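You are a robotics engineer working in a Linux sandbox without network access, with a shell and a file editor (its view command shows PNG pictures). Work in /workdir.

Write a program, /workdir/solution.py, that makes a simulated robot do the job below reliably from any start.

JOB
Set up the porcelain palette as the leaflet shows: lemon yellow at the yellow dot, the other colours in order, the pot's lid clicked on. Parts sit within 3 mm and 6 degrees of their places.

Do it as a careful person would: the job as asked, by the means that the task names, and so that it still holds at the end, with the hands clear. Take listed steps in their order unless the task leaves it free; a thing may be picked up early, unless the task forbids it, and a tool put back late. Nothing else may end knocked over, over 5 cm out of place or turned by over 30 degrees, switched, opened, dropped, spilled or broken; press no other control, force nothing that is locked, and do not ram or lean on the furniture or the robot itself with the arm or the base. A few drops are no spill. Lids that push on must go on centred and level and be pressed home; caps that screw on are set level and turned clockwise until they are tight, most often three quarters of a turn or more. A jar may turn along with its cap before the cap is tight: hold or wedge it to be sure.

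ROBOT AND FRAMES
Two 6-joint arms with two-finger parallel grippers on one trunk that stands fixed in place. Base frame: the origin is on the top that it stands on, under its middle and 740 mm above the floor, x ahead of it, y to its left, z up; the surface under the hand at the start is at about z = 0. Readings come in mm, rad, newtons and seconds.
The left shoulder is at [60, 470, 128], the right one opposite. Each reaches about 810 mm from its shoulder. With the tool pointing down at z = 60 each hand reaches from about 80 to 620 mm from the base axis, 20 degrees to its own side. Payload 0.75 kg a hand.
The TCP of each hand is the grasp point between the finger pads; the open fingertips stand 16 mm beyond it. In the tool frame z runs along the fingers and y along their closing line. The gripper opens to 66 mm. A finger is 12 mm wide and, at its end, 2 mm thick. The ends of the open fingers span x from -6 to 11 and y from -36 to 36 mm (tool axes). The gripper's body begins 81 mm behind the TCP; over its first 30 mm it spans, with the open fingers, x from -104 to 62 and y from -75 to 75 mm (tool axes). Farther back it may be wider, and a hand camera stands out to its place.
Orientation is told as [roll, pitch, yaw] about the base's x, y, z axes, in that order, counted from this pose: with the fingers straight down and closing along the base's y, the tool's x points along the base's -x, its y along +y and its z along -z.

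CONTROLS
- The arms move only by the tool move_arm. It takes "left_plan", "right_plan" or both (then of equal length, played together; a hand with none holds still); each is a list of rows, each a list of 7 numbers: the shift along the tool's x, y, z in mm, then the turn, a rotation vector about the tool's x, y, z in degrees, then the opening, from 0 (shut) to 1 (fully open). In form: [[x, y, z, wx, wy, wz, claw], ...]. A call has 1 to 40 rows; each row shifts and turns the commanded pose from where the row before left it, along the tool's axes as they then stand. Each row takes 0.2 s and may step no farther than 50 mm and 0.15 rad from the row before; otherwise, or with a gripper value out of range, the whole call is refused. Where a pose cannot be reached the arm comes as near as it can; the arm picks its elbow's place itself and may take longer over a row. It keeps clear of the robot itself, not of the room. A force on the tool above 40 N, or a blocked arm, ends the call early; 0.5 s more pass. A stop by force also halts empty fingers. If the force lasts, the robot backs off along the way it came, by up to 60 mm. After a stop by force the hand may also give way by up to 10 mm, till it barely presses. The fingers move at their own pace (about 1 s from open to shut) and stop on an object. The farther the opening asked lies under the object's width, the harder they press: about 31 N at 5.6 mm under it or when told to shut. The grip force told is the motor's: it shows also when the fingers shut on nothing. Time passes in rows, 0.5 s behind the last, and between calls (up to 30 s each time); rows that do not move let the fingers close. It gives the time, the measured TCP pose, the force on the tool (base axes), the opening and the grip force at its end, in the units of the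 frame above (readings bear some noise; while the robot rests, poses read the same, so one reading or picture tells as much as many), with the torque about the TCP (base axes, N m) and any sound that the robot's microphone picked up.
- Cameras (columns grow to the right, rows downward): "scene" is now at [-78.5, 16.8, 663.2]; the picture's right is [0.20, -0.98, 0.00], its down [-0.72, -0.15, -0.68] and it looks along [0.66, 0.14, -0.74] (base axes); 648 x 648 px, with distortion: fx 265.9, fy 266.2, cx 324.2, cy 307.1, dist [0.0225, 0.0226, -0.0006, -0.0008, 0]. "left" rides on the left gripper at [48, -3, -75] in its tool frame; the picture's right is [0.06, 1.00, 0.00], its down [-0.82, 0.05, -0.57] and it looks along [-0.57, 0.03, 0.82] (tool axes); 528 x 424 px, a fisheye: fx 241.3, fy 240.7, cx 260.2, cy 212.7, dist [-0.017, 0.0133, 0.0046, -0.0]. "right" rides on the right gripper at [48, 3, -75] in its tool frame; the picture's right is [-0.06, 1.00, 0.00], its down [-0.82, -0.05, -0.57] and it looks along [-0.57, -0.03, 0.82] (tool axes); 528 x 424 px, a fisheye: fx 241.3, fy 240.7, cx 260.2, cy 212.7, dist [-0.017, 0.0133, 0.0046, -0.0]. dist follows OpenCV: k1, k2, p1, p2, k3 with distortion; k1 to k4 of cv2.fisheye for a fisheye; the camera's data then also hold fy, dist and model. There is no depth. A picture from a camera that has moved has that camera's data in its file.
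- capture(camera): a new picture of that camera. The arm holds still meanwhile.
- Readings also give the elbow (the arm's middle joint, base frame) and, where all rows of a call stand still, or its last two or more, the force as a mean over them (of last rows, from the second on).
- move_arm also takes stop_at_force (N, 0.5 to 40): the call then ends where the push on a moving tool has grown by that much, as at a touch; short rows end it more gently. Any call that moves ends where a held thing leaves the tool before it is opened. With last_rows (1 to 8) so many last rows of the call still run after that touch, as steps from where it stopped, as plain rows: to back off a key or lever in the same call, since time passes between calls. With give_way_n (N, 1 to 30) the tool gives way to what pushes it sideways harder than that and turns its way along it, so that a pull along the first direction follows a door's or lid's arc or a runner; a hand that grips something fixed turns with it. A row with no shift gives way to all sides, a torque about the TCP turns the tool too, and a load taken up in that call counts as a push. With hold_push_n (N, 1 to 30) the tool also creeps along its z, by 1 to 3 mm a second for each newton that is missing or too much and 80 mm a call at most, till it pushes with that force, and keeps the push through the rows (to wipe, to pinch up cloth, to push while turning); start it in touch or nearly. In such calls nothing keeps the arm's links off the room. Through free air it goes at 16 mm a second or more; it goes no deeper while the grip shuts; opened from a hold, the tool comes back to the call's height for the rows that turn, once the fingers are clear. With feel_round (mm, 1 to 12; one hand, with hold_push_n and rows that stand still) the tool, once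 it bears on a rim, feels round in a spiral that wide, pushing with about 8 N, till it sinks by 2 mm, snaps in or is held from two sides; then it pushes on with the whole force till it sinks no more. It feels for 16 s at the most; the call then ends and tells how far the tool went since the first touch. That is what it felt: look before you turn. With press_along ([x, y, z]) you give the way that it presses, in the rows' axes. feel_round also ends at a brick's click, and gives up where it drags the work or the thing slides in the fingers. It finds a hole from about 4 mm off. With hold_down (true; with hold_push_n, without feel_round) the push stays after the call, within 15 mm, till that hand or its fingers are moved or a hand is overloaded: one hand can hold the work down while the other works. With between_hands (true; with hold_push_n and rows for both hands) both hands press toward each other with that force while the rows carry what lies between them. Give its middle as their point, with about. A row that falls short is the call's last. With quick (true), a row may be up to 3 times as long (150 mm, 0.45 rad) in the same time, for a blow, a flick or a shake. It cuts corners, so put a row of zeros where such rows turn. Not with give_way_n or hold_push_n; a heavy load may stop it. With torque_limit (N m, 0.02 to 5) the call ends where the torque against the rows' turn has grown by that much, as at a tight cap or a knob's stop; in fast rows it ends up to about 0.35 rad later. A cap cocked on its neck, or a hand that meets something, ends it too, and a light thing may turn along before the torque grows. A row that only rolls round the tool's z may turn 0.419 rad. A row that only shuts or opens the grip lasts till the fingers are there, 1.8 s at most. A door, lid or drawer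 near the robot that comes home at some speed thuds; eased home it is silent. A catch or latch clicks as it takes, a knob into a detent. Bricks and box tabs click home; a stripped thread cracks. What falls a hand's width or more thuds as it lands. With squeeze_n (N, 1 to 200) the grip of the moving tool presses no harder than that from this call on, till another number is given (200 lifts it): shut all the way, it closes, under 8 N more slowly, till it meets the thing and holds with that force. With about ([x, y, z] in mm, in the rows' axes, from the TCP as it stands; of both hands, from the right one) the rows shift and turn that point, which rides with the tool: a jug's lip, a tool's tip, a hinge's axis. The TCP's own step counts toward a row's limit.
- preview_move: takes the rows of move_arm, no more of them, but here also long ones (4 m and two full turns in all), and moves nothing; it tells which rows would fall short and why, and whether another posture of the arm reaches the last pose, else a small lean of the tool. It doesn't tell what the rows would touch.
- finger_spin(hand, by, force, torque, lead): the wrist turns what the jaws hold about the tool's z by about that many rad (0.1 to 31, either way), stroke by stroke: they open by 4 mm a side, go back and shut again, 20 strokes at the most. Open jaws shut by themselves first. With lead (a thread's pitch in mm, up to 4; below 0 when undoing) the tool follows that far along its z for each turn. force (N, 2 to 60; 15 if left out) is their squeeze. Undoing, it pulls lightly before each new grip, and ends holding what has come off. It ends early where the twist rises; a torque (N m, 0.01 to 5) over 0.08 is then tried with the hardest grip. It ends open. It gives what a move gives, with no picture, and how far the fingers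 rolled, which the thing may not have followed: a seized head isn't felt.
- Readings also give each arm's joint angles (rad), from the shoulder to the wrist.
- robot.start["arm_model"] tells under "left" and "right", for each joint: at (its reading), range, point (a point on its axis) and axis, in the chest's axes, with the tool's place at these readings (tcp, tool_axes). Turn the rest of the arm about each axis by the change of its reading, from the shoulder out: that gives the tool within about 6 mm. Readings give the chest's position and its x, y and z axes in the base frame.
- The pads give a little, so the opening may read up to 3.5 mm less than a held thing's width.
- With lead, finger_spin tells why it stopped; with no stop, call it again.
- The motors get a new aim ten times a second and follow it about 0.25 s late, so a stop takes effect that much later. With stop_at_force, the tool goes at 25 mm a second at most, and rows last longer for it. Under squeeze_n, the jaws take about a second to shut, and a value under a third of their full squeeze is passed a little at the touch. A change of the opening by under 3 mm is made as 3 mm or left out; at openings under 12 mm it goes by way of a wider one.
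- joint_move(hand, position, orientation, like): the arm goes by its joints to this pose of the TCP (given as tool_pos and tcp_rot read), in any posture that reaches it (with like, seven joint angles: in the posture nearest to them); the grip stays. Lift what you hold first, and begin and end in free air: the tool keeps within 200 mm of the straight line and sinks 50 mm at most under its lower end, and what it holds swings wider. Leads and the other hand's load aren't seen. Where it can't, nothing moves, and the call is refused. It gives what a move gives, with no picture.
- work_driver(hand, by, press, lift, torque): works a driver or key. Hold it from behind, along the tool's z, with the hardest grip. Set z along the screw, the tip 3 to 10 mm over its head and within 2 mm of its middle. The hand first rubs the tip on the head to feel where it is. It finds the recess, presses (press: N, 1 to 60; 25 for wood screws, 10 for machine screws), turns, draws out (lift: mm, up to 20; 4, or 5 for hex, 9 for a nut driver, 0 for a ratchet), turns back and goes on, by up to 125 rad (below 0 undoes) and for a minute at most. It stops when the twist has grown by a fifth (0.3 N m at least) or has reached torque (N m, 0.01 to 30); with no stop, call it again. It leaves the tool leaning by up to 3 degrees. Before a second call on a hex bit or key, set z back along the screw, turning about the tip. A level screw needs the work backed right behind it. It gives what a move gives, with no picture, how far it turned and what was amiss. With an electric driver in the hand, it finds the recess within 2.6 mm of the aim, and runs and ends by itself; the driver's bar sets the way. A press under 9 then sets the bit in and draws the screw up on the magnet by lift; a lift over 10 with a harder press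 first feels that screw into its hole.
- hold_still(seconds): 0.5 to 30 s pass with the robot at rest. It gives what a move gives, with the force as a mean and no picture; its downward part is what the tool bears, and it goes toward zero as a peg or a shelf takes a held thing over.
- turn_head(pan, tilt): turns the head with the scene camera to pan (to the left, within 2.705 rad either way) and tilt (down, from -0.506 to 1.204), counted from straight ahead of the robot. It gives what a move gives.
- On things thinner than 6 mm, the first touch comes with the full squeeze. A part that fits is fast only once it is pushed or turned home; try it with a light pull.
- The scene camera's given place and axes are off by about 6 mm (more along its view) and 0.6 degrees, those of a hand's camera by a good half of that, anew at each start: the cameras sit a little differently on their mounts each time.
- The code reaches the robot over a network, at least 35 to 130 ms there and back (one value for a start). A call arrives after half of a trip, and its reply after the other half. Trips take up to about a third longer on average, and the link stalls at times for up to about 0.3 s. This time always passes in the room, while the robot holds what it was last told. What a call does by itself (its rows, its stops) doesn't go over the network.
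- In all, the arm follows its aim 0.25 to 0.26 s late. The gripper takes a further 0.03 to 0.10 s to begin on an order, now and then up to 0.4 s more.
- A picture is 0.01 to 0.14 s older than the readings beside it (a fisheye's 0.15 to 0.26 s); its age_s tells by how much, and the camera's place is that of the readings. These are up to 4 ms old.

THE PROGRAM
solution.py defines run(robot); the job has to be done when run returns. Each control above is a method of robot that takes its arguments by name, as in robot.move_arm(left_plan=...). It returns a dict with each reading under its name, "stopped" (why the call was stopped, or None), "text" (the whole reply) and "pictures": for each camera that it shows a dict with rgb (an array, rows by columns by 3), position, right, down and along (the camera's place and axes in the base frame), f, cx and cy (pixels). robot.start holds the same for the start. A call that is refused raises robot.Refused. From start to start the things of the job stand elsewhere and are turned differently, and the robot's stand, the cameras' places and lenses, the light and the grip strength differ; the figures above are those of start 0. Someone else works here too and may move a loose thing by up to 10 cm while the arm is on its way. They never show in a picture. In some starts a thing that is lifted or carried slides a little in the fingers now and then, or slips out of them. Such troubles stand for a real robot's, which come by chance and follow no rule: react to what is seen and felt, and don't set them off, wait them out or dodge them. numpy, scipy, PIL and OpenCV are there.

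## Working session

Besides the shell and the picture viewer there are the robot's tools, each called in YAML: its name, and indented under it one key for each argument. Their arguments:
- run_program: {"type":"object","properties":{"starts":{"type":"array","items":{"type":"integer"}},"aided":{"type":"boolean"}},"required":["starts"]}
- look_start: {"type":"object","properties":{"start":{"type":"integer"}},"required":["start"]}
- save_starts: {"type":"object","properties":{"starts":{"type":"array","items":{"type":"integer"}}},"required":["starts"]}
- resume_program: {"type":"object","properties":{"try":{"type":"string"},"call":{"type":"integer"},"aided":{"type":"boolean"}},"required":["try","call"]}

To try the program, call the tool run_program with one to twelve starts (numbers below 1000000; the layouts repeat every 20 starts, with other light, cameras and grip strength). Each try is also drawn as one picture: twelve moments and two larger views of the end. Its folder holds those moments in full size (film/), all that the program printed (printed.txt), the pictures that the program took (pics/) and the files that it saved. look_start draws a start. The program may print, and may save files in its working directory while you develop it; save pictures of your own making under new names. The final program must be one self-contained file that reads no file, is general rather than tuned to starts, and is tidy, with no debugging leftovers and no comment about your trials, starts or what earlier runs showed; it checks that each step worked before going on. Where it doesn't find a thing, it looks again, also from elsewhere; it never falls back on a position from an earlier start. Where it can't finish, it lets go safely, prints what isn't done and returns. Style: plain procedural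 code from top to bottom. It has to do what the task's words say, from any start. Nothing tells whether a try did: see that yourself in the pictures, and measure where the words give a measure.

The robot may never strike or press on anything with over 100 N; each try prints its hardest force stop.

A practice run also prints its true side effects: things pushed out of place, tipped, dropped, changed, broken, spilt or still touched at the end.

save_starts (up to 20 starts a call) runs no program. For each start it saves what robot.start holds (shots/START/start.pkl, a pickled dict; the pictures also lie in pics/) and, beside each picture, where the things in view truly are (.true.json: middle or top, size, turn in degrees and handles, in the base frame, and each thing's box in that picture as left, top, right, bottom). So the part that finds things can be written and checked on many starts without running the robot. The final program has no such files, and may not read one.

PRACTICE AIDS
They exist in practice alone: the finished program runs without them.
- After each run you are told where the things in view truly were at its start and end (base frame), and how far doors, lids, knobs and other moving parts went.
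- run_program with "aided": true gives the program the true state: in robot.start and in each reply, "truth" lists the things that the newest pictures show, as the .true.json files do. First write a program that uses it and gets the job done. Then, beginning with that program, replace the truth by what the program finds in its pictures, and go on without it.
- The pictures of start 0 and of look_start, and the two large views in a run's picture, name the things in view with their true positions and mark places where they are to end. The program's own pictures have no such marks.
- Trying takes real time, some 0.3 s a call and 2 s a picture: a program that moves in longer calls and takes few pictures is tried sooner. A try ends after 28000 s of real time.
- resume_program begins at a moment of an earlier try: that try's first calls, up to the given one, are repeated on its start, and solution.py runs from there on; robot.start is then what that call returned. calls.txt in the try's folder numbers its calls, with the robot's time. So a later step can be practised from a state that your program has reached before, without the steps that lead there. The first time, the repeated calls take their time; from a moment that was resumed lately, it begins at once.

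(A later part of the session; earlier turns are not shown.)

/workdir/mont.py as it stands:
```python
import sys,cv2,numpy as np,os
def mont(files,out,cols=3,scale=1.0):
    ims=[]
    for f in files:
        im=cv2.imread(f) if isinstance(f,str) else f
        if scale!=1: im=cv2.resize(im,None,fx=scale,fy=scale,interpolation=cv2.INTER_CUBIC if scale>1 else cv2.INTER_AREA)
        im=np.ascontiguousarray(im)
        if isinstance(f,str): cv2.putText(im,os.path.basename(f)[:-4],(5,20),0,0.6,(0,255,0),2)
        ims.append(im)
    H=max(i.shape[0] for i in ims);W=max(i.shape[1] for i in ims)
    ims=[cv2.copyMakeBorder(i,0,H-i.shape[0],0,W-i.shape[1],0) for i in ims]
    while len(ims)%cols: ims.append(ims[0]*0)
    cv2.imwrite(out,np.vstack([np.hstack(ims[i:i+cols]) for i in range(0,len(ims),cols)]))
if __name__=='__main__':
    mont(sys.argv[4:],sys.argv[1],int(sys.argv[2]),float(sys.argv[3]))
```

```bash
cd /workdir && cat p5_plan.py p6_job.py devlog.py dev.py
```

```text
# ---------------------------------------------------------------- choosing grips

BLOCKED = 100.0
BODY = np.array([(x, y, -81.0) for x in (-104, -62, -20, 20, 62) for y in (-75, -37, 0, 37, 75)])
TIP_HEIGHT = dict(well=9.5, cup=9.5, pot=35.0, lid=2.5)


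def list_grips(kind):
    """Ways to hold a kind of part: the tool's pose in its frame, the width held, a cost, and if it can be seated so."""
    grips = []
    for yaw in range(0, 360, 90 if kind == "well" else 30):
        across = kind == "well" and yaw % 180 == 90
        width = 2 * RADIUS[kind] if kind != "well" else 39.0 if across else 50.0
        for lean in (0, 10, -10, 20, -20, -28):
            pose = flat(0, 0, TIP_HEIGHT[kind] + 4, yaw) @ DOWN @ twist([0, 0, 0, 0, lean, 0]) @ shift(-3, 0, -12.3)
            grips.append(dict(pose=pose, width=width, cost=(lean / 20) ** 2 + 0.5 * across, seats=not across))
    return grips


def finger_room(tool, width, others):
    """The least gap between the closed fingers or the gripper's body and the other parts."""
    fingers = [(x, side * (width / 2 + thickness), z) for side in (-1, 1)
               for x, thickness, z in ((-2, 2, 16), (3, 2, 16), (8, 2, 16), (-4, 4, 4), (11, 4, 4),
                                       (-8, 9, -14), (16, 9, -14))]
    points = np.vstack([carry(tool, np.array(fingers, float)), carry(tool, BODY) - (0, 0, 12)])
    room = 30.0
    for kind, pose in others:
        if norm(pose[:2, 3] - tool[:2, 3]) < 170:
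            local = carry(inv(pose), points)
            room = min(room, outside(kind, local)[local[:, 2] < HEIGHT[kind] + 2].min(initial=room))
    return room


def ramp(value, start, limit):
    share = max(0.0, (value - start) / (limit - start))
    return 3 * share ** 2 if share < 1 else BLOCKED


def strain(job, arm, tool):
    """How awkward a tool pose is: near the end of the reach or of the wrist's roll, the leaflet or the mast."""
    wrist = carry(tool, np.array([0, 0, -200.0])) - arm["point"][1]
    roll = abs(wrap(yaw_of(tool @ DOWN) - np.degrees(np.arctan2(wrist[1], wrist[0]))))
    body = carry(tool, BODY)
    return (ramp(norm(wrist + (0, 0, 45)), 525, 592) + ramp(roll, 135, 166)
            + ramp((body[:, 0] - 0.5 * body[:, 2]).max() - job["leaflet"], -15, 10)
            + ramp(norm(body[:, :2], axis=1).min(), 80, 45) + ramp(body[:, 2].min(), 70, 45))


def spare_spot(job, others):
    """A free place on the table in front of the palette, within reach of both arms."""
    def badness(spot):
        edge = abs(carry(inv(job["palette"]), spot[:3, 3])[:2]).max() - HALF_PLATE
        crowd = min([norm(pose[:2, 3] - spot[:2, 3]) for _, pose in others] + [200])
        return ramp(edge, 60, 38) + ramp(crowd, 100, 65) + norm(spot[:2, 3] - (160, 0)) / 60

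    return min((shift(x, y) for x in range(110, 200, 10) for y in range(-120, 121, 30)), key=badness)


def best_goal(job, arm, grip, goals, others):
    """The cost and the pose of the easiest of some places for a part that is held in a grip."""
    costs = [extra + strain(job, arm, goal @ grip["pose"]) for extra, goal in goals]
    costs = [cost + ramp(finger_room(goal @ grip["pose"], grip["width"], others), 14, 4) if cost < BLOCKED else cost
             for cost, (_, goal) in zip(costs, goals)]
    return min(costs), goals[np.argmin(costs)][1]


def seats_of(job, part):
    """The poses in which a part may end; a round one may be turned at will."""
    return [(0.0, job["palette"] @ part["seat"] @ flat(0, 0, 0, yaw))
            for yaw in range(0, 360, 360 if part["kind"] == "well" else 30)]


def other_parts(job, part):
    """The kinds and surveyed poses of what the gripper has to keep clear of."""
    return [(other["kind"], job["palette"] @ other["seat"] if other["placed"] else other["pose"])
            for other in job["parts"] if other is not part and (other["placed"] or other["pose"] is not None)
            and (part["kind"], other["kind"]) != ("lid", "pot")]


def list_plans(job, part):
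    """For each arm and grip, where the part had best be taken: to its seat or, for a new grip, to the table."""
    grips, others, plans = list_grips(part["kind"]), other_parts(job, part), []
    for arm in job["arms"]:
        for grip in grips:
            cost, goal = best_goal(job, arm, grip, seats_of(job, part), others)
            if grip["seats"] and cost < BLOCKED:
                plans.append(dict(arm=arm, grip=grip, goal=goal, cost=cost + grip["cost"], final=True))
    spot = spare_spot(job, others)
    spots = [(4.0 + min([plan["cost"] + strain(job, plan["arm"], goal @ plan["grip"]["pose"]) for plan in plans],
                        default=BLOCKED), goal) for goal in (spot @ flat(0, 0, 0, yaw) for yaw in range(0, 360, 30))]
    for arm in job["arms"]:
        for grip in grips:
            cost, goal = best_goal(job, arm, grip, spots, others)
            plans.append(dict(arm=arm, grip=grip, goal=goal, cost=cost + grip["cost"], final=False))
    return plans


def choose_plan(job, plans, pose, others, margin):
    """The cheapest plan whose grip is free and within reach for a part at this pose."""
    def total(plan):
        arm, tool = plan["arm"], pose @ plan["grip"]["pose"]
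        return (plan["cost"] + strain(job, arm, tool) + min(norm(untwist(inv(arm["read"]) @ tool)[3:]), 30) / 100
                + ramp(finger_room(tool, plan["grip"]["width"], others), 14, 4))

    for cost, plan in sorted(((total(plan), plan) for plan in plans), key=lambda pair: pair[0]):
        arm, grip = plan["arm"], plan["grip"]["pose"]
        if cost < BLOCKED and can_reach(arm, pose @ grip, margin) and can_reach(arm, plan["goal"] @ grip, 10):
            note("plan", arm["name"], round(cost, 2), plan["final"], untwist(DOWN @ grip)[3:])
            return plan
    raise RuntimeError("no grip is free and within reach")


def clear_height(start, end, others):
    """How high the foot of what is carried has to be on its way."""
    line = np.linspace(start[:2, 3], end[:2, 3], 30)
    return 25 + max([RIB_TOP] + [pose[2, 3] + HEIGHT[kind] for kind, pose in others
                                 if norm(line - pose[:2, 3], axis=1).min() < 85])


# ---------------------------------------------------------------- the job

WORKSPACE = (680, -680, 60, 520)
ENTRY = dict(well=RIB_TOP - FLOOR, cup=RIB_TOP - FLOOR, pot=RIB_TOP - FLOOR, lid=9.0)


def placed_parts(job):
    return [part for part in job["parts"] if part["placed"]]


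def survey(job, wanted):
    """With the arms out of the way, find the palette and the parts that are still to be placed."""
    robot, loose = job["robot"], [part for part in job["parts"] if not part["placed"]]
    for arm in job["arms"]:
        park(arm)
    for head in (None, (0.0, 1.0), (0.5, 0.9), (-0.5, 0.9)):
        if head:
            robot.turn_head(pan=head[0], tilt=head[1])
            robot.hold_still(seconds=0.5)
        view = make_view(robot.capture(camera="scene")["pictures"]["scene"])
        palette = find_palette(view, placed_parts(job))
        if palette is None:
            continue
        job["palette"] = palette
        expected = {part["name"]: part["pose"] for part in loose if part["pose"] is not None}
        found = find_parts(view, loose, WORKSPACE, TRAY, expected, [palette @ part["seat"] for part in placed_parts(job)])
        for part in loose:
            part["pose"] = found.get(part["name"], part["pose"])
        cups = [part for part in loose if part["kind"] == "cup" and part["pose"] is not None]
        poses = [cup["pose"] for cup in cups]
        gaps = [[norm((palette @ cup["seat"] - pose)[:2, 3]) ** 2 for pose in poses] for cup in cups]
        for row, column in zip(*linear_sum_assignment(np.reshape(gaps, (len(cups), len(cups))))):
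            cups[row]["pose"] = poses[column]
        job["leaflet"] = max([palette[0, 3] + HALF_PLATE * abs(palette[0, :2]).sum() + 5, job["leaflet"]]
                             + [pose[0, 3] + 40 for pose in found.values()])
        note("survey", palette[:2, 3], yaw_of(palette), MERIT["pal"], len(found), len(loose), round(MERIT.get(wanted["name"], 0), 2))
        if wanted["name"] in found:
            return
    raise RuntimeError("not found")


def upright(pose):
    return flat(*pose[:3, 3], yaw_of(pose))


def approach(job, part):
    """Hover over a part until the best grip on it lies straight below; gives the plan, its pose and its neighbours."""
    kind, plans = part["kind"], list_plans(job, part)
    plan = choose_plan(job, plans, part["pose"], other_parts(job, part), 10)
    arm = job["arm"] = plan["arm"]
    for idle in job["arms"]:
        if idle is not arm:
            park(idle)
    loose = [other for other in job["parts"] if not other["placed"] and other["pose"] is not None]
    offset = offset_near(arm, part["pose"])
    poses = {other["name"]: offset @ other["pose"] for other in loose}
    taken = [(other["kind"], offset @ job["palette"] @ other["seat"]) for other in placed_parts(job)]
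    pose = poses[part["name"]]
    for _ in range(4):
        hover = shift(z=65) @ pose @ plan["grip"]["pose"]
        play(arm, way_to(arm, hover, clear_height(arm["read"], hover, other_parts(job, None if 0 else part)) + 20), rest=2)
        view = hand_view(arm)
        x, y, z = pose[:3, 3]
        near = [other for other in loose if norm(poses[other["name"]][:2, 3] - (x, y)) < 190]
        found = find_parts(view, near, (y + 150, y - 150, x - 150, x + 150), z, poses, [seat for _, seat in taken])
        note("found", {name: round(MERIT[name], 2) for name in found})
        if part["name"] not in found:
            raise RuntimeError("not where it was seen")
        guess = found[part["name"]] if kind == "well" else flat(*found[part["name"]][:3, 3], yaw_of(pose))
        seen, hits, share = locate_part(view, kind, guess, 4 if kind == "well" else 12, [5, 5, 8, 4, 4, 6])
        note("first", seen[:3, 3], seen[:3, 3] - pose[:3, 3], seen[:2, 2] * 57, yaw_of(seen), hits, share)
        if share < 0.5 or hits < 20:
            raise RuntimeError("not clearly seen")
        moved = norm(seen[:2, 3] - pose[:2, 3]) > 25
        if not moved:
            arm["offsets"].append((part["pose"][:2, 3], (seen - part["pose"])[:3, 3]))
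            poses = {name: shift(*(seen - pose)[:3, 3]) @ known for name, known in poses.items()}
        poses.update({name: shift(z=seen[2, 3] - z) @ at for name, at in found.items()})
        pose = poses[part["name"]] = seen
        others = taken + [(other["kind"], poses[other["name"]]) for other in loose if other is not part]
        before, plan = plan, choose_plan(job, [plan for plan in plans if plan["arm"] is arm], pose, others, 5)
        if plan["grip"] is before["grip"] and not moved:
            return plan, pose, others
    raise RuntimeError("no steady view")


def pick_up(job, part):
    """Grip a part and lift it; gives the plan and the part's pose in the tool's frame."""
    plan, pose, others = approach(job, part)
    arm, grip, kind = plan["arm"], plan["grip"], part["kind"]
    room = finger_room(pose @ grip["pose"], grip["width"], others)
    arm["opening"] = min(FULL_OPENING, grip["width"] + (room + 8 * (not grip["seats"]) if room < 20 else 30))
    goal = shift(z=HEIGHT[kind] - TIP_HEIGHT[kind] + 14) @ pose @ grip["pose"]
    settle(arm, goal, 2.0, 3, route(arm, [goal], 20))
    pose, hits, share = locate_part(hand_view(arm), kind, pose, 3, [3, 3, 3, 3, 3, 3])
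    note("second", pose[:3, 3], pose[:2, 2] * 57, yaw_of(pose), hits, share, room)
    if share < 0.5 or hits < 20:
        raise RuntimeError("not clearly seen")
    goal = pose @ grip["pose"]
    miss = settle(arm, goal, 1.5, 3, route(arm, [shift(z=2) @ goal], 10), 0.8)
    if norm(miss) > 5:
        raise RuntimeError("the fingers do not get round it")
    set_opening(arm, 0, rest=6)
    note("gripped", arm["width"], arm["reply"][arm["name"] + "_grip_force"])
    if not -5 < arm["width"] - grip["width"] < 3:
        raise RuntimeError("missed")
    arm["holds"] = part
    gap = (inv(arm["read"]) @ pose - inv(grip["pose"]))[:3, 3]
    held = shift(gap[0], 0, gap[2]) @ inv(grip["pose"])
    play(arm, route(arm, [shift(z=25) @ goal], 10), rest=2)
    seen, hits, share = locate_part(hand_view(arm), kind, arm["read"] @ held, 3, [2, 2, 2, 2, 2, 2])
    note("held", untwist(inv(held) @ inv(arm["read"]) @ seen), untwist(grip["pose"] @ inv(arm["read"]) @ seen), hits, share)
    return plan, inv(arm["read"]) @ seen


def hide(view, kind, pose, margin):
    """The view's free pixels without those of a part."""
    corners = np.vstack([outline(kind, 0), outline(kind, HEIGHT[kind])])
    hull = cv2.convexHull(np.rint(project(view, carry(inv(view["pose"]) @ pose, corners))).astype(np.int32))
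    cover = np.zeros(view["free"].shape, np.uint8)
    cv2.fillPoly(cover, [hull], 1)
    cv2.polylines(cover, [hull], True, 1, 2 * margin + 1)
    return view["free"] & (cover == 0)


def look_down(job, arm, part, palette, pose, span):
    """Measure the palette and a part over it in one picture."""
    view = hand_view(arm)
    seen, hits, share = locate_part(view, part["kind"], pose, 1.5, [1.5, 1.5, 1.5, 2, 2, 2])
    note("part", untwist(inv(pose) @ seen), hits, share)
    found, hits, share = locate_palette(view, placed_parts(job), palette, span, [5, 5, 5, 3, 3, 3],
                                        hide(view, part["kind"], seen, 6))
    note("palette", untwist(inv(palette) @ found), hits, share)
    if share < 0.5 or hits < 40:
        raise RuntimeError("the palette is not clearly seen")
    return found, seen


def lower(arm, goal, deepest):
    """Wobble down to a goal and on below it till the part bears."""
    for depth in [-3] + list(range(3, deepest, 4)):
        reply = play(arm, shake(arm, posture(arm, shift(z=-depth) @ goal), 8, 0.7), rest=2)
        note("down", depth, (arm["read"] - goal)[:3, 3], reply[arm["name"] + "_mean force"])
        if depth > 3 and arm["read"][2, 3] - goal[2, 3] + depth > 4:
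            return True
    return False


def let_go(arm, opening):
    set_opening(arm, opening, rest=5)
    arm["holds"] = None
    here = arm["read"]
    play(arm, route(arm, [shift(z=3) @ here, shift(z=30) @ here], 8), rest=2)
    arm["opening"] = FULL_OPENING


def set_down(job, part, plan, held):
    """Put the held part on the table for a new grip."""
    arm = plan["arm"]
    offset = offset_near(arm, plan["goal"])
    goal = offset @ plan["goal"] @ inv(held)
    height = clear_height(arm["read"], goal, other_parts(job, part)) + goal[2, 3]
    settle(arm, shift(z=22) @ goal, 3.0, 2, way_to(arm, shift(z=22) @ goal, height))
    play(arm, route(arm, [shift(z=10) @ goal], 6))
    if not lower(arm, goal, 30):
        raise RuntimeError("the table is not felt")
    part["pose"] = upright(inv(offset) @ arm["read"] @ held)
    part["pose"][2, 3] = 0
    let_go(arm, FULL_OPENING)


def put_in(job, part, plan, held):
    """Bring the held part over its seat, lower it in and let go."""
    arm, kind = plan["arm"], part["kind"]
    seat = inv(job["palette"]) @ plan["goal"]
    palette = offset_near(arm, plan["goal"]) @ job["palette"]
    goal = palette @ seat @ inv(held)
    height = clear_height(arm["read"], goal, other_parts(job, part)) + goal[2, 3] - seat[2, 3]
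    play(arm, way_to(arm, shift(z=45) @ goal, height), rest=2)
    palette, seen = look_down(job, arm, part, palette, arm["read"] @ held, 18)
    arm["offsets"].append((plan["goal"][:2, 3], (palette @ seat - plan["goal"])[:3, 3]))
    for height, within in ((26, 1.5), (ENTRY[kind] + 4, 0.7)):
        goal = palette @ shift(z=height) @ seat @ inv(held)
        settle(arm, goal, within, 4, route(arm, [goal], 10), 0.8)
        palette, seen = look_down(job, arm, part, palette, arm["read"] @ held, 3)
        note("off", untwist(inv(palette @ seat) @ arm["read"] @ held))
    goal = palette @ shift(z=height) @ seat @ inv(held)
    if norm((goal - arm["read"])[:2, 3]) > 0.8:
        settle(arm, goal, 0.7, 3, size=0.8)
    lower(arm, palette @ seat @ inv(held), 12)
    palette, seen = look_down(job, arm, part, palette, arm["read"] @ held, 3)
    note("seated?", untwist(inv(palette @ seat) @ arm["read"] @ held), untwist(inv(palette @ seat) @ seen))
    if kind == "lid":
        try:
            reply = play(arm, [], rest=20, hold_push_n=28, press_along=(-arm["aim"][2, :3]).tolist())
            note(reply["text"])
        except RuntimeError as trouble:
            note(trouble, arm["reply"]["text"])
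        arm["aim"] = sagged(arm, arm["joints"])
        palette, seen = look_down(job, arm, part, palette, arm["read"] @ held, 3)
        note("pressed", untwist(inv(palette @ seat) @ arm["read"] @ held), untwist(inv(palette @ seat) @ seen))
    let_go(arm, FULL_OPENING)
    palette, seen = look_down(job, arm, part, palette, palette @ seat, 3)
    note("RESULT", part["name"], untwist(inv(palette @ seat) @ seen))
    part["placed"] = True


def recover(job):
    """Get the working hand free and empty after a mishap."""
    arm = job["arm"]
    if arm is not None and not arm["parked"]:
        let_go(arm, FULL_OPENING)


def fit_part(job, part):
    fresh = False
    for _ in range(6):
        try:
            if not fresh:
                survey(job, part)
            fresh = False
            plan, held = pick_up(job, part)
            (put_in if plan["final"] else set_down)(job, part, plan, held)
            fresh = not plan["final"]
        except RuntimeError as trouble:
            print(f"{part['name']}: {trouble}; trying again")
            recover(job)
        if part["placed"]:
            return True
    return False


def run(robot):
    job = dict(robot=robot, arms=[make_arm(robot, name) for name in ("right", "left")], arm=None,
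               parts=list_parts(), palette=None, leaflet=0.0)
    for arm in job["arms"]:
        calibrate_mount(arm)
    for part in job["parts"]:
        note("=====", part["name"])
        if not fit_part(job, part):
            print("Not done:", part["name"])
    for arm in job["arms"]:
        park(arm)


import pickle as _pickle, time as _time
_LOG=[];_TXT=[];_CALLS=[0]
np.set_printoptions(precision=1,suppress=True,linewidth=200)
def note(*a):
    _TXT.append(' '.join(f'{x:.2f}' if isinstance(x,float) else str(x) for x in a)); _LOG.append(('note',a))
_print=print
def print(*a):
    _print(*a); note('PRINT',*a)
_make_view=make_view
def make_view(p):
    v=_make_view(p); v['id']=len([l for l in _LOG if l[0]=='view']); _LOG.append(('view',{k:x for k,x in p.items() if k!='rgb'})); _TXT.append(f"#view {v['id']} call {_CALLS[0]}"); return v
_hand_view=hand_view
def hand_view(arm):
    v=_hand_view(arm); _LOG.append(('hand',v['id'],arm['name'],arm['read'],arm['mount'],arm['width'])); return v
_locate_part=locate_part
def locate_part(view,kind,guess,*a,**k):
    r=_locate_part(view,kind,guess,*a,**k); _LOG.append(('part',view['id'],kind,guess,r)); return r
_locate_palette=locate_palette
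def locate_palette(view,placed,guess,*a,**k):
    r=_locate_palette(view,placed,guess,*a,**k); _LOG.append(('palette',view['id'],[p['name'] for p in placed],guess,r)); return r
class _Robot:
    def __init__(s,r): s.r=r; s.start=r.start; s.Refused=r.Refused
    def __getattr__(s,n):
        def f(**k):
            _CALLS[0]+=1; r=getattr(s.r,n)(**k)
            if n!='capture' and n!='preview_move':
                extra=[l for l in r['text'].split('\n') if not l.startswith(('time_s','left_','right_','chest','head pan','left joints allow','right joints allow'))]
                if extra or r['stopped']: note('TEXT',_CALLS[0],n,r['stopped'],extra)
            return r
        return f
_run=run
def run(robot):
    try: _run(_Robot(robot))
    finally:
        open('notes.txt','w').write('\n'.join(_TXT)+'\n'); _pickle.dump(_LOG,open('log.pkl','wb'))
import json,pickle,glob,sys,os,time
from mont import mont
for f in sorted(glob.glob('/workdir/p[0-9]_*.py')): exec(compile(open(f).read(),f,'exec'))
np.set_printoptions(precision=2,suppress=True,linewidth=170)
def load(path):
    c=json.load(open(path+'.json')); c['rgb']=cv2.imread(path+'.png')[:,:,::-1].copy(); return c
def draw(v,uv,s=3,col=(0,0,255),im=None,r=5):
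    if im is None: im=cv2.resize(np.clip(v['rgb'],0,255).astype(np.uint8)[:,:,::-1],None,fx=s,fy=s,interpolation=cv2.INTER_CUBIC)
    for p in uv: cv2.circle(im,tuple(np.round(((p+.5)*s-.5)*4).astype(int)),r,col,-1,cv2.LINE_AA,2)
    return im
def geofit(items,model,g,free,reach=2,rounds=3,least=2.):
    """items: [view,channel,pose,freemask]; refines geometry g and poses."""
    from scipy.optimize import least_squares
    for _ in range(rounds):
        M=[]
        for it in items:
            v,ch,T=it[:3];eye=inv(T)[:3,3];E=model(g,eye,it);uv,n=edge_pixels(v,T,E);d,ok=seek_edges(ch,uv,n,reach,least);ok&=is_free(it[3],uv);M.append((eye,ok,uv+n*d[:,None],n))
        def r1(gg,it,m,x): return (((project(it[0],carry(it[2]@twist(x),model(gg,m[0],it)[:,:3]))-m[2])*m[3]).sum(1))[m[1]]
        X=np.zeros((len(items),6))
        for k in range(6):
            H=np.eye(len(free))*1e-3;b=np.zeros(len(free));keep=[]
            for it,m,x in zip(items,M,X):
                r=r1(g,it,m,x);w=1/(1+(r/(reach/4))**2)
                A=np.array([(r1(g,it,m,x+e*1e-3)-r)/1e-3 for e in np.eye(6)]).T
                B=np.array([(r1({**g,f:g[f]+1e-3},it,m,x)-r)/1e-3 for f in free]).T
                pri=np.diag(1/np.array(it[4],float)**2); x0=untwist(inv(it[5])@it[2]@twist(x))
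                Hi=inv(A.T@(A*w[:,None])+pri);C=A.T@(B*w[:,None]);a=A.T@(w*r)+pri@x0
                H+=B.T@(B*w[:,None])-C.T@Hi@C;b+=B.T@(w*r)-C.T@Hi@a;keep.append((Hi,C,a,r))
            dg=-np.linalg.solve(H,b)
            for f,d in zip(free,dg): g[f]+=d
            for x,(Hi,C,a,r) in zip(X,keep): x-=Hi@(a+C@dg)
        for it,x in zip(items,X): it[2]=it[2]@twist(x)
    r=np.concatenate([k[3] for k in keep])
    print({k:round(float(x),2) for k,x in g.items()},'med',np.median(abs(r)).round(3),'n',len(r),'sd',np.sqrt(np.diag(inv(H)))*.3)
def locate0(v,ch,model,T,span,spread,blur,step=1.5,yaws=(-4,0,4),free=None,thin=1):
    r=np.arange(-span,span+.1,step)
    G=best_guesses(v,ch,model(inv(T)[:3,3])[::thin],[T@flat(a,b,0,c) for a in r for b in r for c in yaws],blur,5,free)
    return max((fit_edges(v,ch,model,p,spread,(7,5,4,3,2,2),free) for p in G),key=lambda f:f[1])
def view_of(l,base):
    v=make_view(base); v['rgb']=l[5].astype(np.float32); v['pose']=l[2]@l[3]
    for side in(-1,1): v['free']=blank(v,v['free'],carry(inv(l[3]),finger_outline(l[4],side)),4)
    return v
def crop(v,uv,s=3,half=80,r=4):
    c=np.clip(uv.mean(0).astype(int),half,(v['rgb'].shape[1]-half,v['rgb'].shape[0]-half))
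    return draw(v,uv,s,r=r)[(c[1]-half)*s:(c[1]+half)*s,(c[0]-half)*s:(c[0]+half)*s]
def note(*a): pass
def open_run(name):
    d=glob.glob(f'/workdir/runs/{name}*')[0]; L=pickle.load(open(d+'/log.pkl','rb'))
    files=[f for f in sorted(glob.glob(d+'/pics/*.png'),key=lambda f:int(os.path.basename(f).split('_')[0])) if not os.path.basename(f).startswith('000')]
    V=[l[1] for l in L if l[0]=='view'];H={l[1]:l for l in L if l[0]=='hand'}
    assert len(V)==len(files),(len(V),len(files))
    def view(i):
        v=make_view(dict(V[i],rgb=cv2.imread(files[i])[:,:,::-1]))
        if i in H:
            _,_,name,read,mount,width=H[i];v['pose']=read@mount;v['read']=read;v['mount']=mount;v['width']=width
            for side in(-1,1): v['free']=blank(v,v['free'],carry(inv(mount),finger_outline(width,side)),4)
        return v
    return L,view
def show(L,view,ids,s=2,half=110,cols=4,pal=False,out='v/a.png'):
    ims=[]
    for i in ids:
        v=view(i);uv=[]
        for l in L:
            if l[0]=='part' and l[1]==i:
                T=inv(v['pose'])@l[4][0];uv.append(edge_pixels(v,T,part_edges(l[2],inv(T)[:3,3]))[0])
        if half and uv: im=crop(v,np.vstack(uv),s,half,3)
        else: im=cv2.resize(draw(v,np.vstack(uv) if uv else [],1,r=2),None,fx=s*(2*half/528 if half else 1),fy=s*(2*half/528 if half else 1))
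        im=np.ascontiguousarray(im);cv2.putText(im,str(i),(5,20),0,.7,(0,255,0),2);ims.append(im)
    mont(ims,out,cols)
```

```bash
cd /workdir && cat exp.py && ls runs && ls runs/012_start0 runs/012_start0/film && sed -n 1,80p runs/012_start0/notes.txt | cut -c1-200
```

```text
def run(robot):
    job = dict(robot=robot, arms=[make_arm(robot, name) for name in ("right", "left")], arm=None,
               parts=list_parts(), palette=None, leaflet=0.0)
    for arm in job["arms"]: calibrate_mount(arm)
    part=job['parts'][0];survey(job,part);plan,held=pick_up(job,part);arm=plan['arm'];kind='well'
    palette=job['palette']
    for k in(4,10,1):
        seat=job['parts'][k]['seat']
        play(arm,way_to(arm,shift(z=45)@palette@seat@inv(held),100),rest=2)
        palette,seen=look_down(job,arm,part,palette,arm['read']@held,18)
        for dx,dy,dyaw in((0,0,0),(2,0,0),(-2,0,0),(0,2,0),(0,-2,0),(2.5,2,1.5),(-2,-2.5,-1.5),(0,0,0)):
            s=seat@flat(dx,dy,0,dyaw)
            goal=palette@shift(z=9)@s@inv(held)
            settle(arm,goal,.8,3,route(arm,[shift(z=12)@arm['read'],goal],10),.8)
            palette,seen=look_down(job,arm,part,palette,arm['read']@held,3)
            now=lambda:untwist(inv(palette@seat)@arm['read']@held)
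            out=[now()[[0,1,2,5]]]
            goal=palette@shift(z=4)@s@inv(held)
            play(arm,shake(arm,pressing(arm,goal,4),8,.7),rest=2);out.append(now()[:3])
            for radius in(2.5,4,5.5,7):
                if now()[2]<2.5: break
                play(arm,circling(arm,goal,4,radius)+shake(arm,pressing(arm,goal,4),6,.6),rest=2);out.append(now()[:3])
            note('STIR',k,(dx,dy,dyaw),*out,arm['reply']['left_mean force'])
002_start1
003_start2
004_start0
005_start5
006_start5
007_start5
008_start0
009_start0
010_start0
012_start0
013_start0
014_start0
runs/012_start0:
calls.txt
film
film.png
log.pkl
notes.txt
pics
printed.txt
solution.py

runs/012_start0/film:
00_0s.png
01_73s.png
02_199s.png
03_380s.png
04_613s.png
05_860s.png
06_1020s.png
07_1201s.png
08_1229s.png
09_1266s.png
10_1404s.png
11_1491s.png
#view 0 call 4
mount [ 46.2   0.2 -72.1] 0.99
#view 1 call 8
mount [ 43.2  -3.7 -68.7] 0.88
===== lemon yellow
#view 2 call 13
survey [330.9  68.5] 0.28 (np.float32(0.8195579), 906, 0.9710610932475884, array([ 0.5, -0. , -0. , -0. ], dtype=float32)) 18 18 0.66
plan left 0.30 True [  -0.   -0. -180.]
#view 3 call 17
found {'lemon yellow': np.float64(1.19), 'sap green': np.float64(1.13), 'slate grey': np.float64(1.08), 'pot': np.float64(0.57), 'cup 2': np.float64(0.67), 'cup 1': np.float64(0.61)}
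first [310.6 387.6   5.5] [ 2.6 -0.4  1.5] [-1.4  1.8] -93.27 82 0.96
plan left 0.04 True [  -0.   -0. -180.]
settle [-4.1  1.1 -5.5] [-1.6 -8.5 -9.   2.2  3.4 -1.4] [ 0.3 -0.1  2.4  0.   0.9  1.8]
settle [ 0.6 -0.2  0.1] [  0.4 -10.8  -6.2  -1.3   1.2   1.4] [ 0.3 -0.1  2.4  0.   0.9  1.8]
#view 4 call 22
second [309.8 387.9   5.1] [-2.9  3.1] -93.74 80 0.94 26.23
settle [-1.2  0.2 -0.9] [ -2.1 -11.5  -8.4   2.5   1.4  -1.1] [ 0.3 -0.1  2.4  0.1  0.8  1.7]
gripped 49.30 31.40
#view 5 call 26
held [-1.  -0.4  0.2 -0.1  0.1 -0.3] [-0.8 -0.4  0.9 -0.1  0.1 -0.3] 65 1.00
#view 6 call 28
part [ 0.2  0.2 -0.1  0.4 -0.3  0.1] 39 0.60
palette [-5.3 -1.2 -3.2 -0.6 -0.5  1.5] 348 0.83
settle [ 0.2  0.5 -3.8] [ -0.4 -19.3  -7.    0.1   0.3  -0.7] [ 1.1  0.4  1.6 -0.   1.1 -0.4]
settle [ 0.6  0.9 -1.5] [  1.2 -21.3  -8.2   0.4   0.7   0. ] [ 1.1  0.4  1.6 -0.   1.1 -0.4]
#view 7 call 31
part [-0.1  0.1 -0.4  0.2 -0.2 -0.1] 42 0.65
palette [-0.4  0.8  0.2  0.  -0.   0. ] 300 0.82
off [ 0.3 -1.  24.3  0.1 -0.2  0. ]
settle [ 0.8 -0.4  1.5] [  1.9 -18.9  -7.6   1.3   1.6  -1.5] [ 1.1  0.4  1.6 -0.   1.1 -0.4]
settle [-0.7  0.5 -0.6] [  1.2 -19.3  -8.6   1.2   0.4   0.8] [ 1.1  0.4  1.6 -0.   1.1 -0.4]
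settle [ 0.  -0.4 -0.2] [  1.5 -20.2  -7.7  -0.2   0.6   1.5] [ 1.1  0.4  1.6 -0.   1.1 -0.4]
#view 8 call 35
part [-0.   0.2 -0.3  0.5 -0.2 -0. ] 45 0.69
palette [ 0.2  0.4 -0.  -0.  -0.   0.1] 259 0.81
off [-0.7  0.2  9.1  0.1  0.  -0.1]
down -3 [ 0.1 -0.1  4.9] [2.09, -4.18, 1.68]
down 3 [-0.   0.5  1.8] [0.91, -1.3, 5.16]
down 7 [-0.3  0.2  1.1] [1.07, -1.39, 12.96]
#view 9 call 39
part [ 0.   0.3 -0.7 -0.1 -1.5  0. ] 50 0.77
palette [-0.3 -0.   0.4 -0.1 -0.  -0. ] 239 0.79
seated? [ 0.  -0.1  0.8 -0.2  0.3 -0.3] [ 0.   0.2  0.  -0.3 -1.2 -0.3]
#view 10 call 42
part [-0.4 -0.3  0.2  0.1 -0.8 -0.1] 65 0.76
palette [ 0.6 -0.5 -0.2  0.   0.  -0.1] 333 0.84
RESULT lemon yellow [ 0.   0.3  0.3  0.1 -0.8  0. ]
===== ochre
#view 11 call 45
survey [331.2  68.6] 0.26 (np.float32(0.81642956), 886, 0.9651416122004357, array([ 0.5, -0. , -0. , -0. ], dtype=float32)) 17 17 1.10
plan right 4.94 True [  0. -20.   0.]
#view 12 call 49
found {'ochre': np.float64(1.22), 'scarlet': np.float64(1.13)}
first [ 240.9 -306.7    5.8] [-1.1  3.3  1.8] [ 0.6 -0.8] -86.86 81 0.95
plan right 4.37 True [  0. -20.   0.]
settle [-2.6 -2.6 -3.8] [-1.9 -8.5 -5.9  0.4 -1.1  0.4] [ 0.9 -0.   2.2 -0.2  1.2  2.5]
settle [-0.2 -0.6 -0.4] [ 0.2 -7.3 -8.3 -1.3  1.  -0.7] [ 0.9 -0.   2.2 -0.2  1.2  2.5]
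#view 13 call 54
second [ 241.8 -306.9    5.2] [ 0.5 -0. ] -86.72 81 0.95 30.00
settle [0.4 1.4 0. ] [-0.8 -8.9 -5.3 -2.3  1.3 -1.7] [ 0.9  0.1  2.3 -0.2  1.1  2.6]
gripped 49.30 31.20
#view 14 call 58
held [ 0.1 -0.3  0.1  0.2 -0.6  0.8] [ 1.5 -0.3  0.1  0.2 -0.6  0.8] 52 0.81
#view 15 call 60
part [-0.2  0.  -0.  -0.4 -0.  -0.5] 46 0.71
palette [ 3.8 -0.2 -2.2 -0.9 -1.3  3. ] 296 0.83
settle [-0.4 -2.1 -8.2] [ -1.  -16.4 -11.6  -0.5   3.5  -2.9] [ 1.3  0.8  1.  -0.1  1.1  0.2]
settle [-0.8 -2.1 -7.2] [ -0.9 -23.5 -15.3  -1.5   1.8  -1.5] [ 1.3  0.8  1.  -0.1  1.1  0.2]
settle [ 0.6 -0.3 -2.8] [ -1.  -26.8 -16.7   1.9   4.4  -3. ] [ 1.3  0.8  1.  -0.1  1.1  0.2]
#view 16 call 64
part [-0.4  0.1 -0.  -0.3  0.2 -0.4] 43 0.67
palette [-0.8  0.4  0.5 -0.1  0.   0. ] 246 0.82
off [-0.  -1.6 22.7 -0.2 -0.  -0. ]
settle [-0.2  0.2  6.4] [ -1.  -20.8 -11.    0.2  -5.2  -4.8] [ 1.3  0.8  1.  -0.1  1.   0.2]
settle [ 0.  -0.7  0.1] [ -0.6 -18.1 -15.9   0.2  -2.4  -0.1] [ 1.3  0.8  1.  -0.1  1.   0.2]
#view 17 call 67
part [-0.2  0.1 -0.2  0.   0.2 -0.2] 50 0.77
palette [-0.3 -0.2  0.2 -0.1  0.2  0.1] 206 0.82
off [-0.2 -0.5  9.  -0.2 -0.2  0.2]
down -3 [-0.9  0.8  4.8] [-2.83, -7.72, -0.52]
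```

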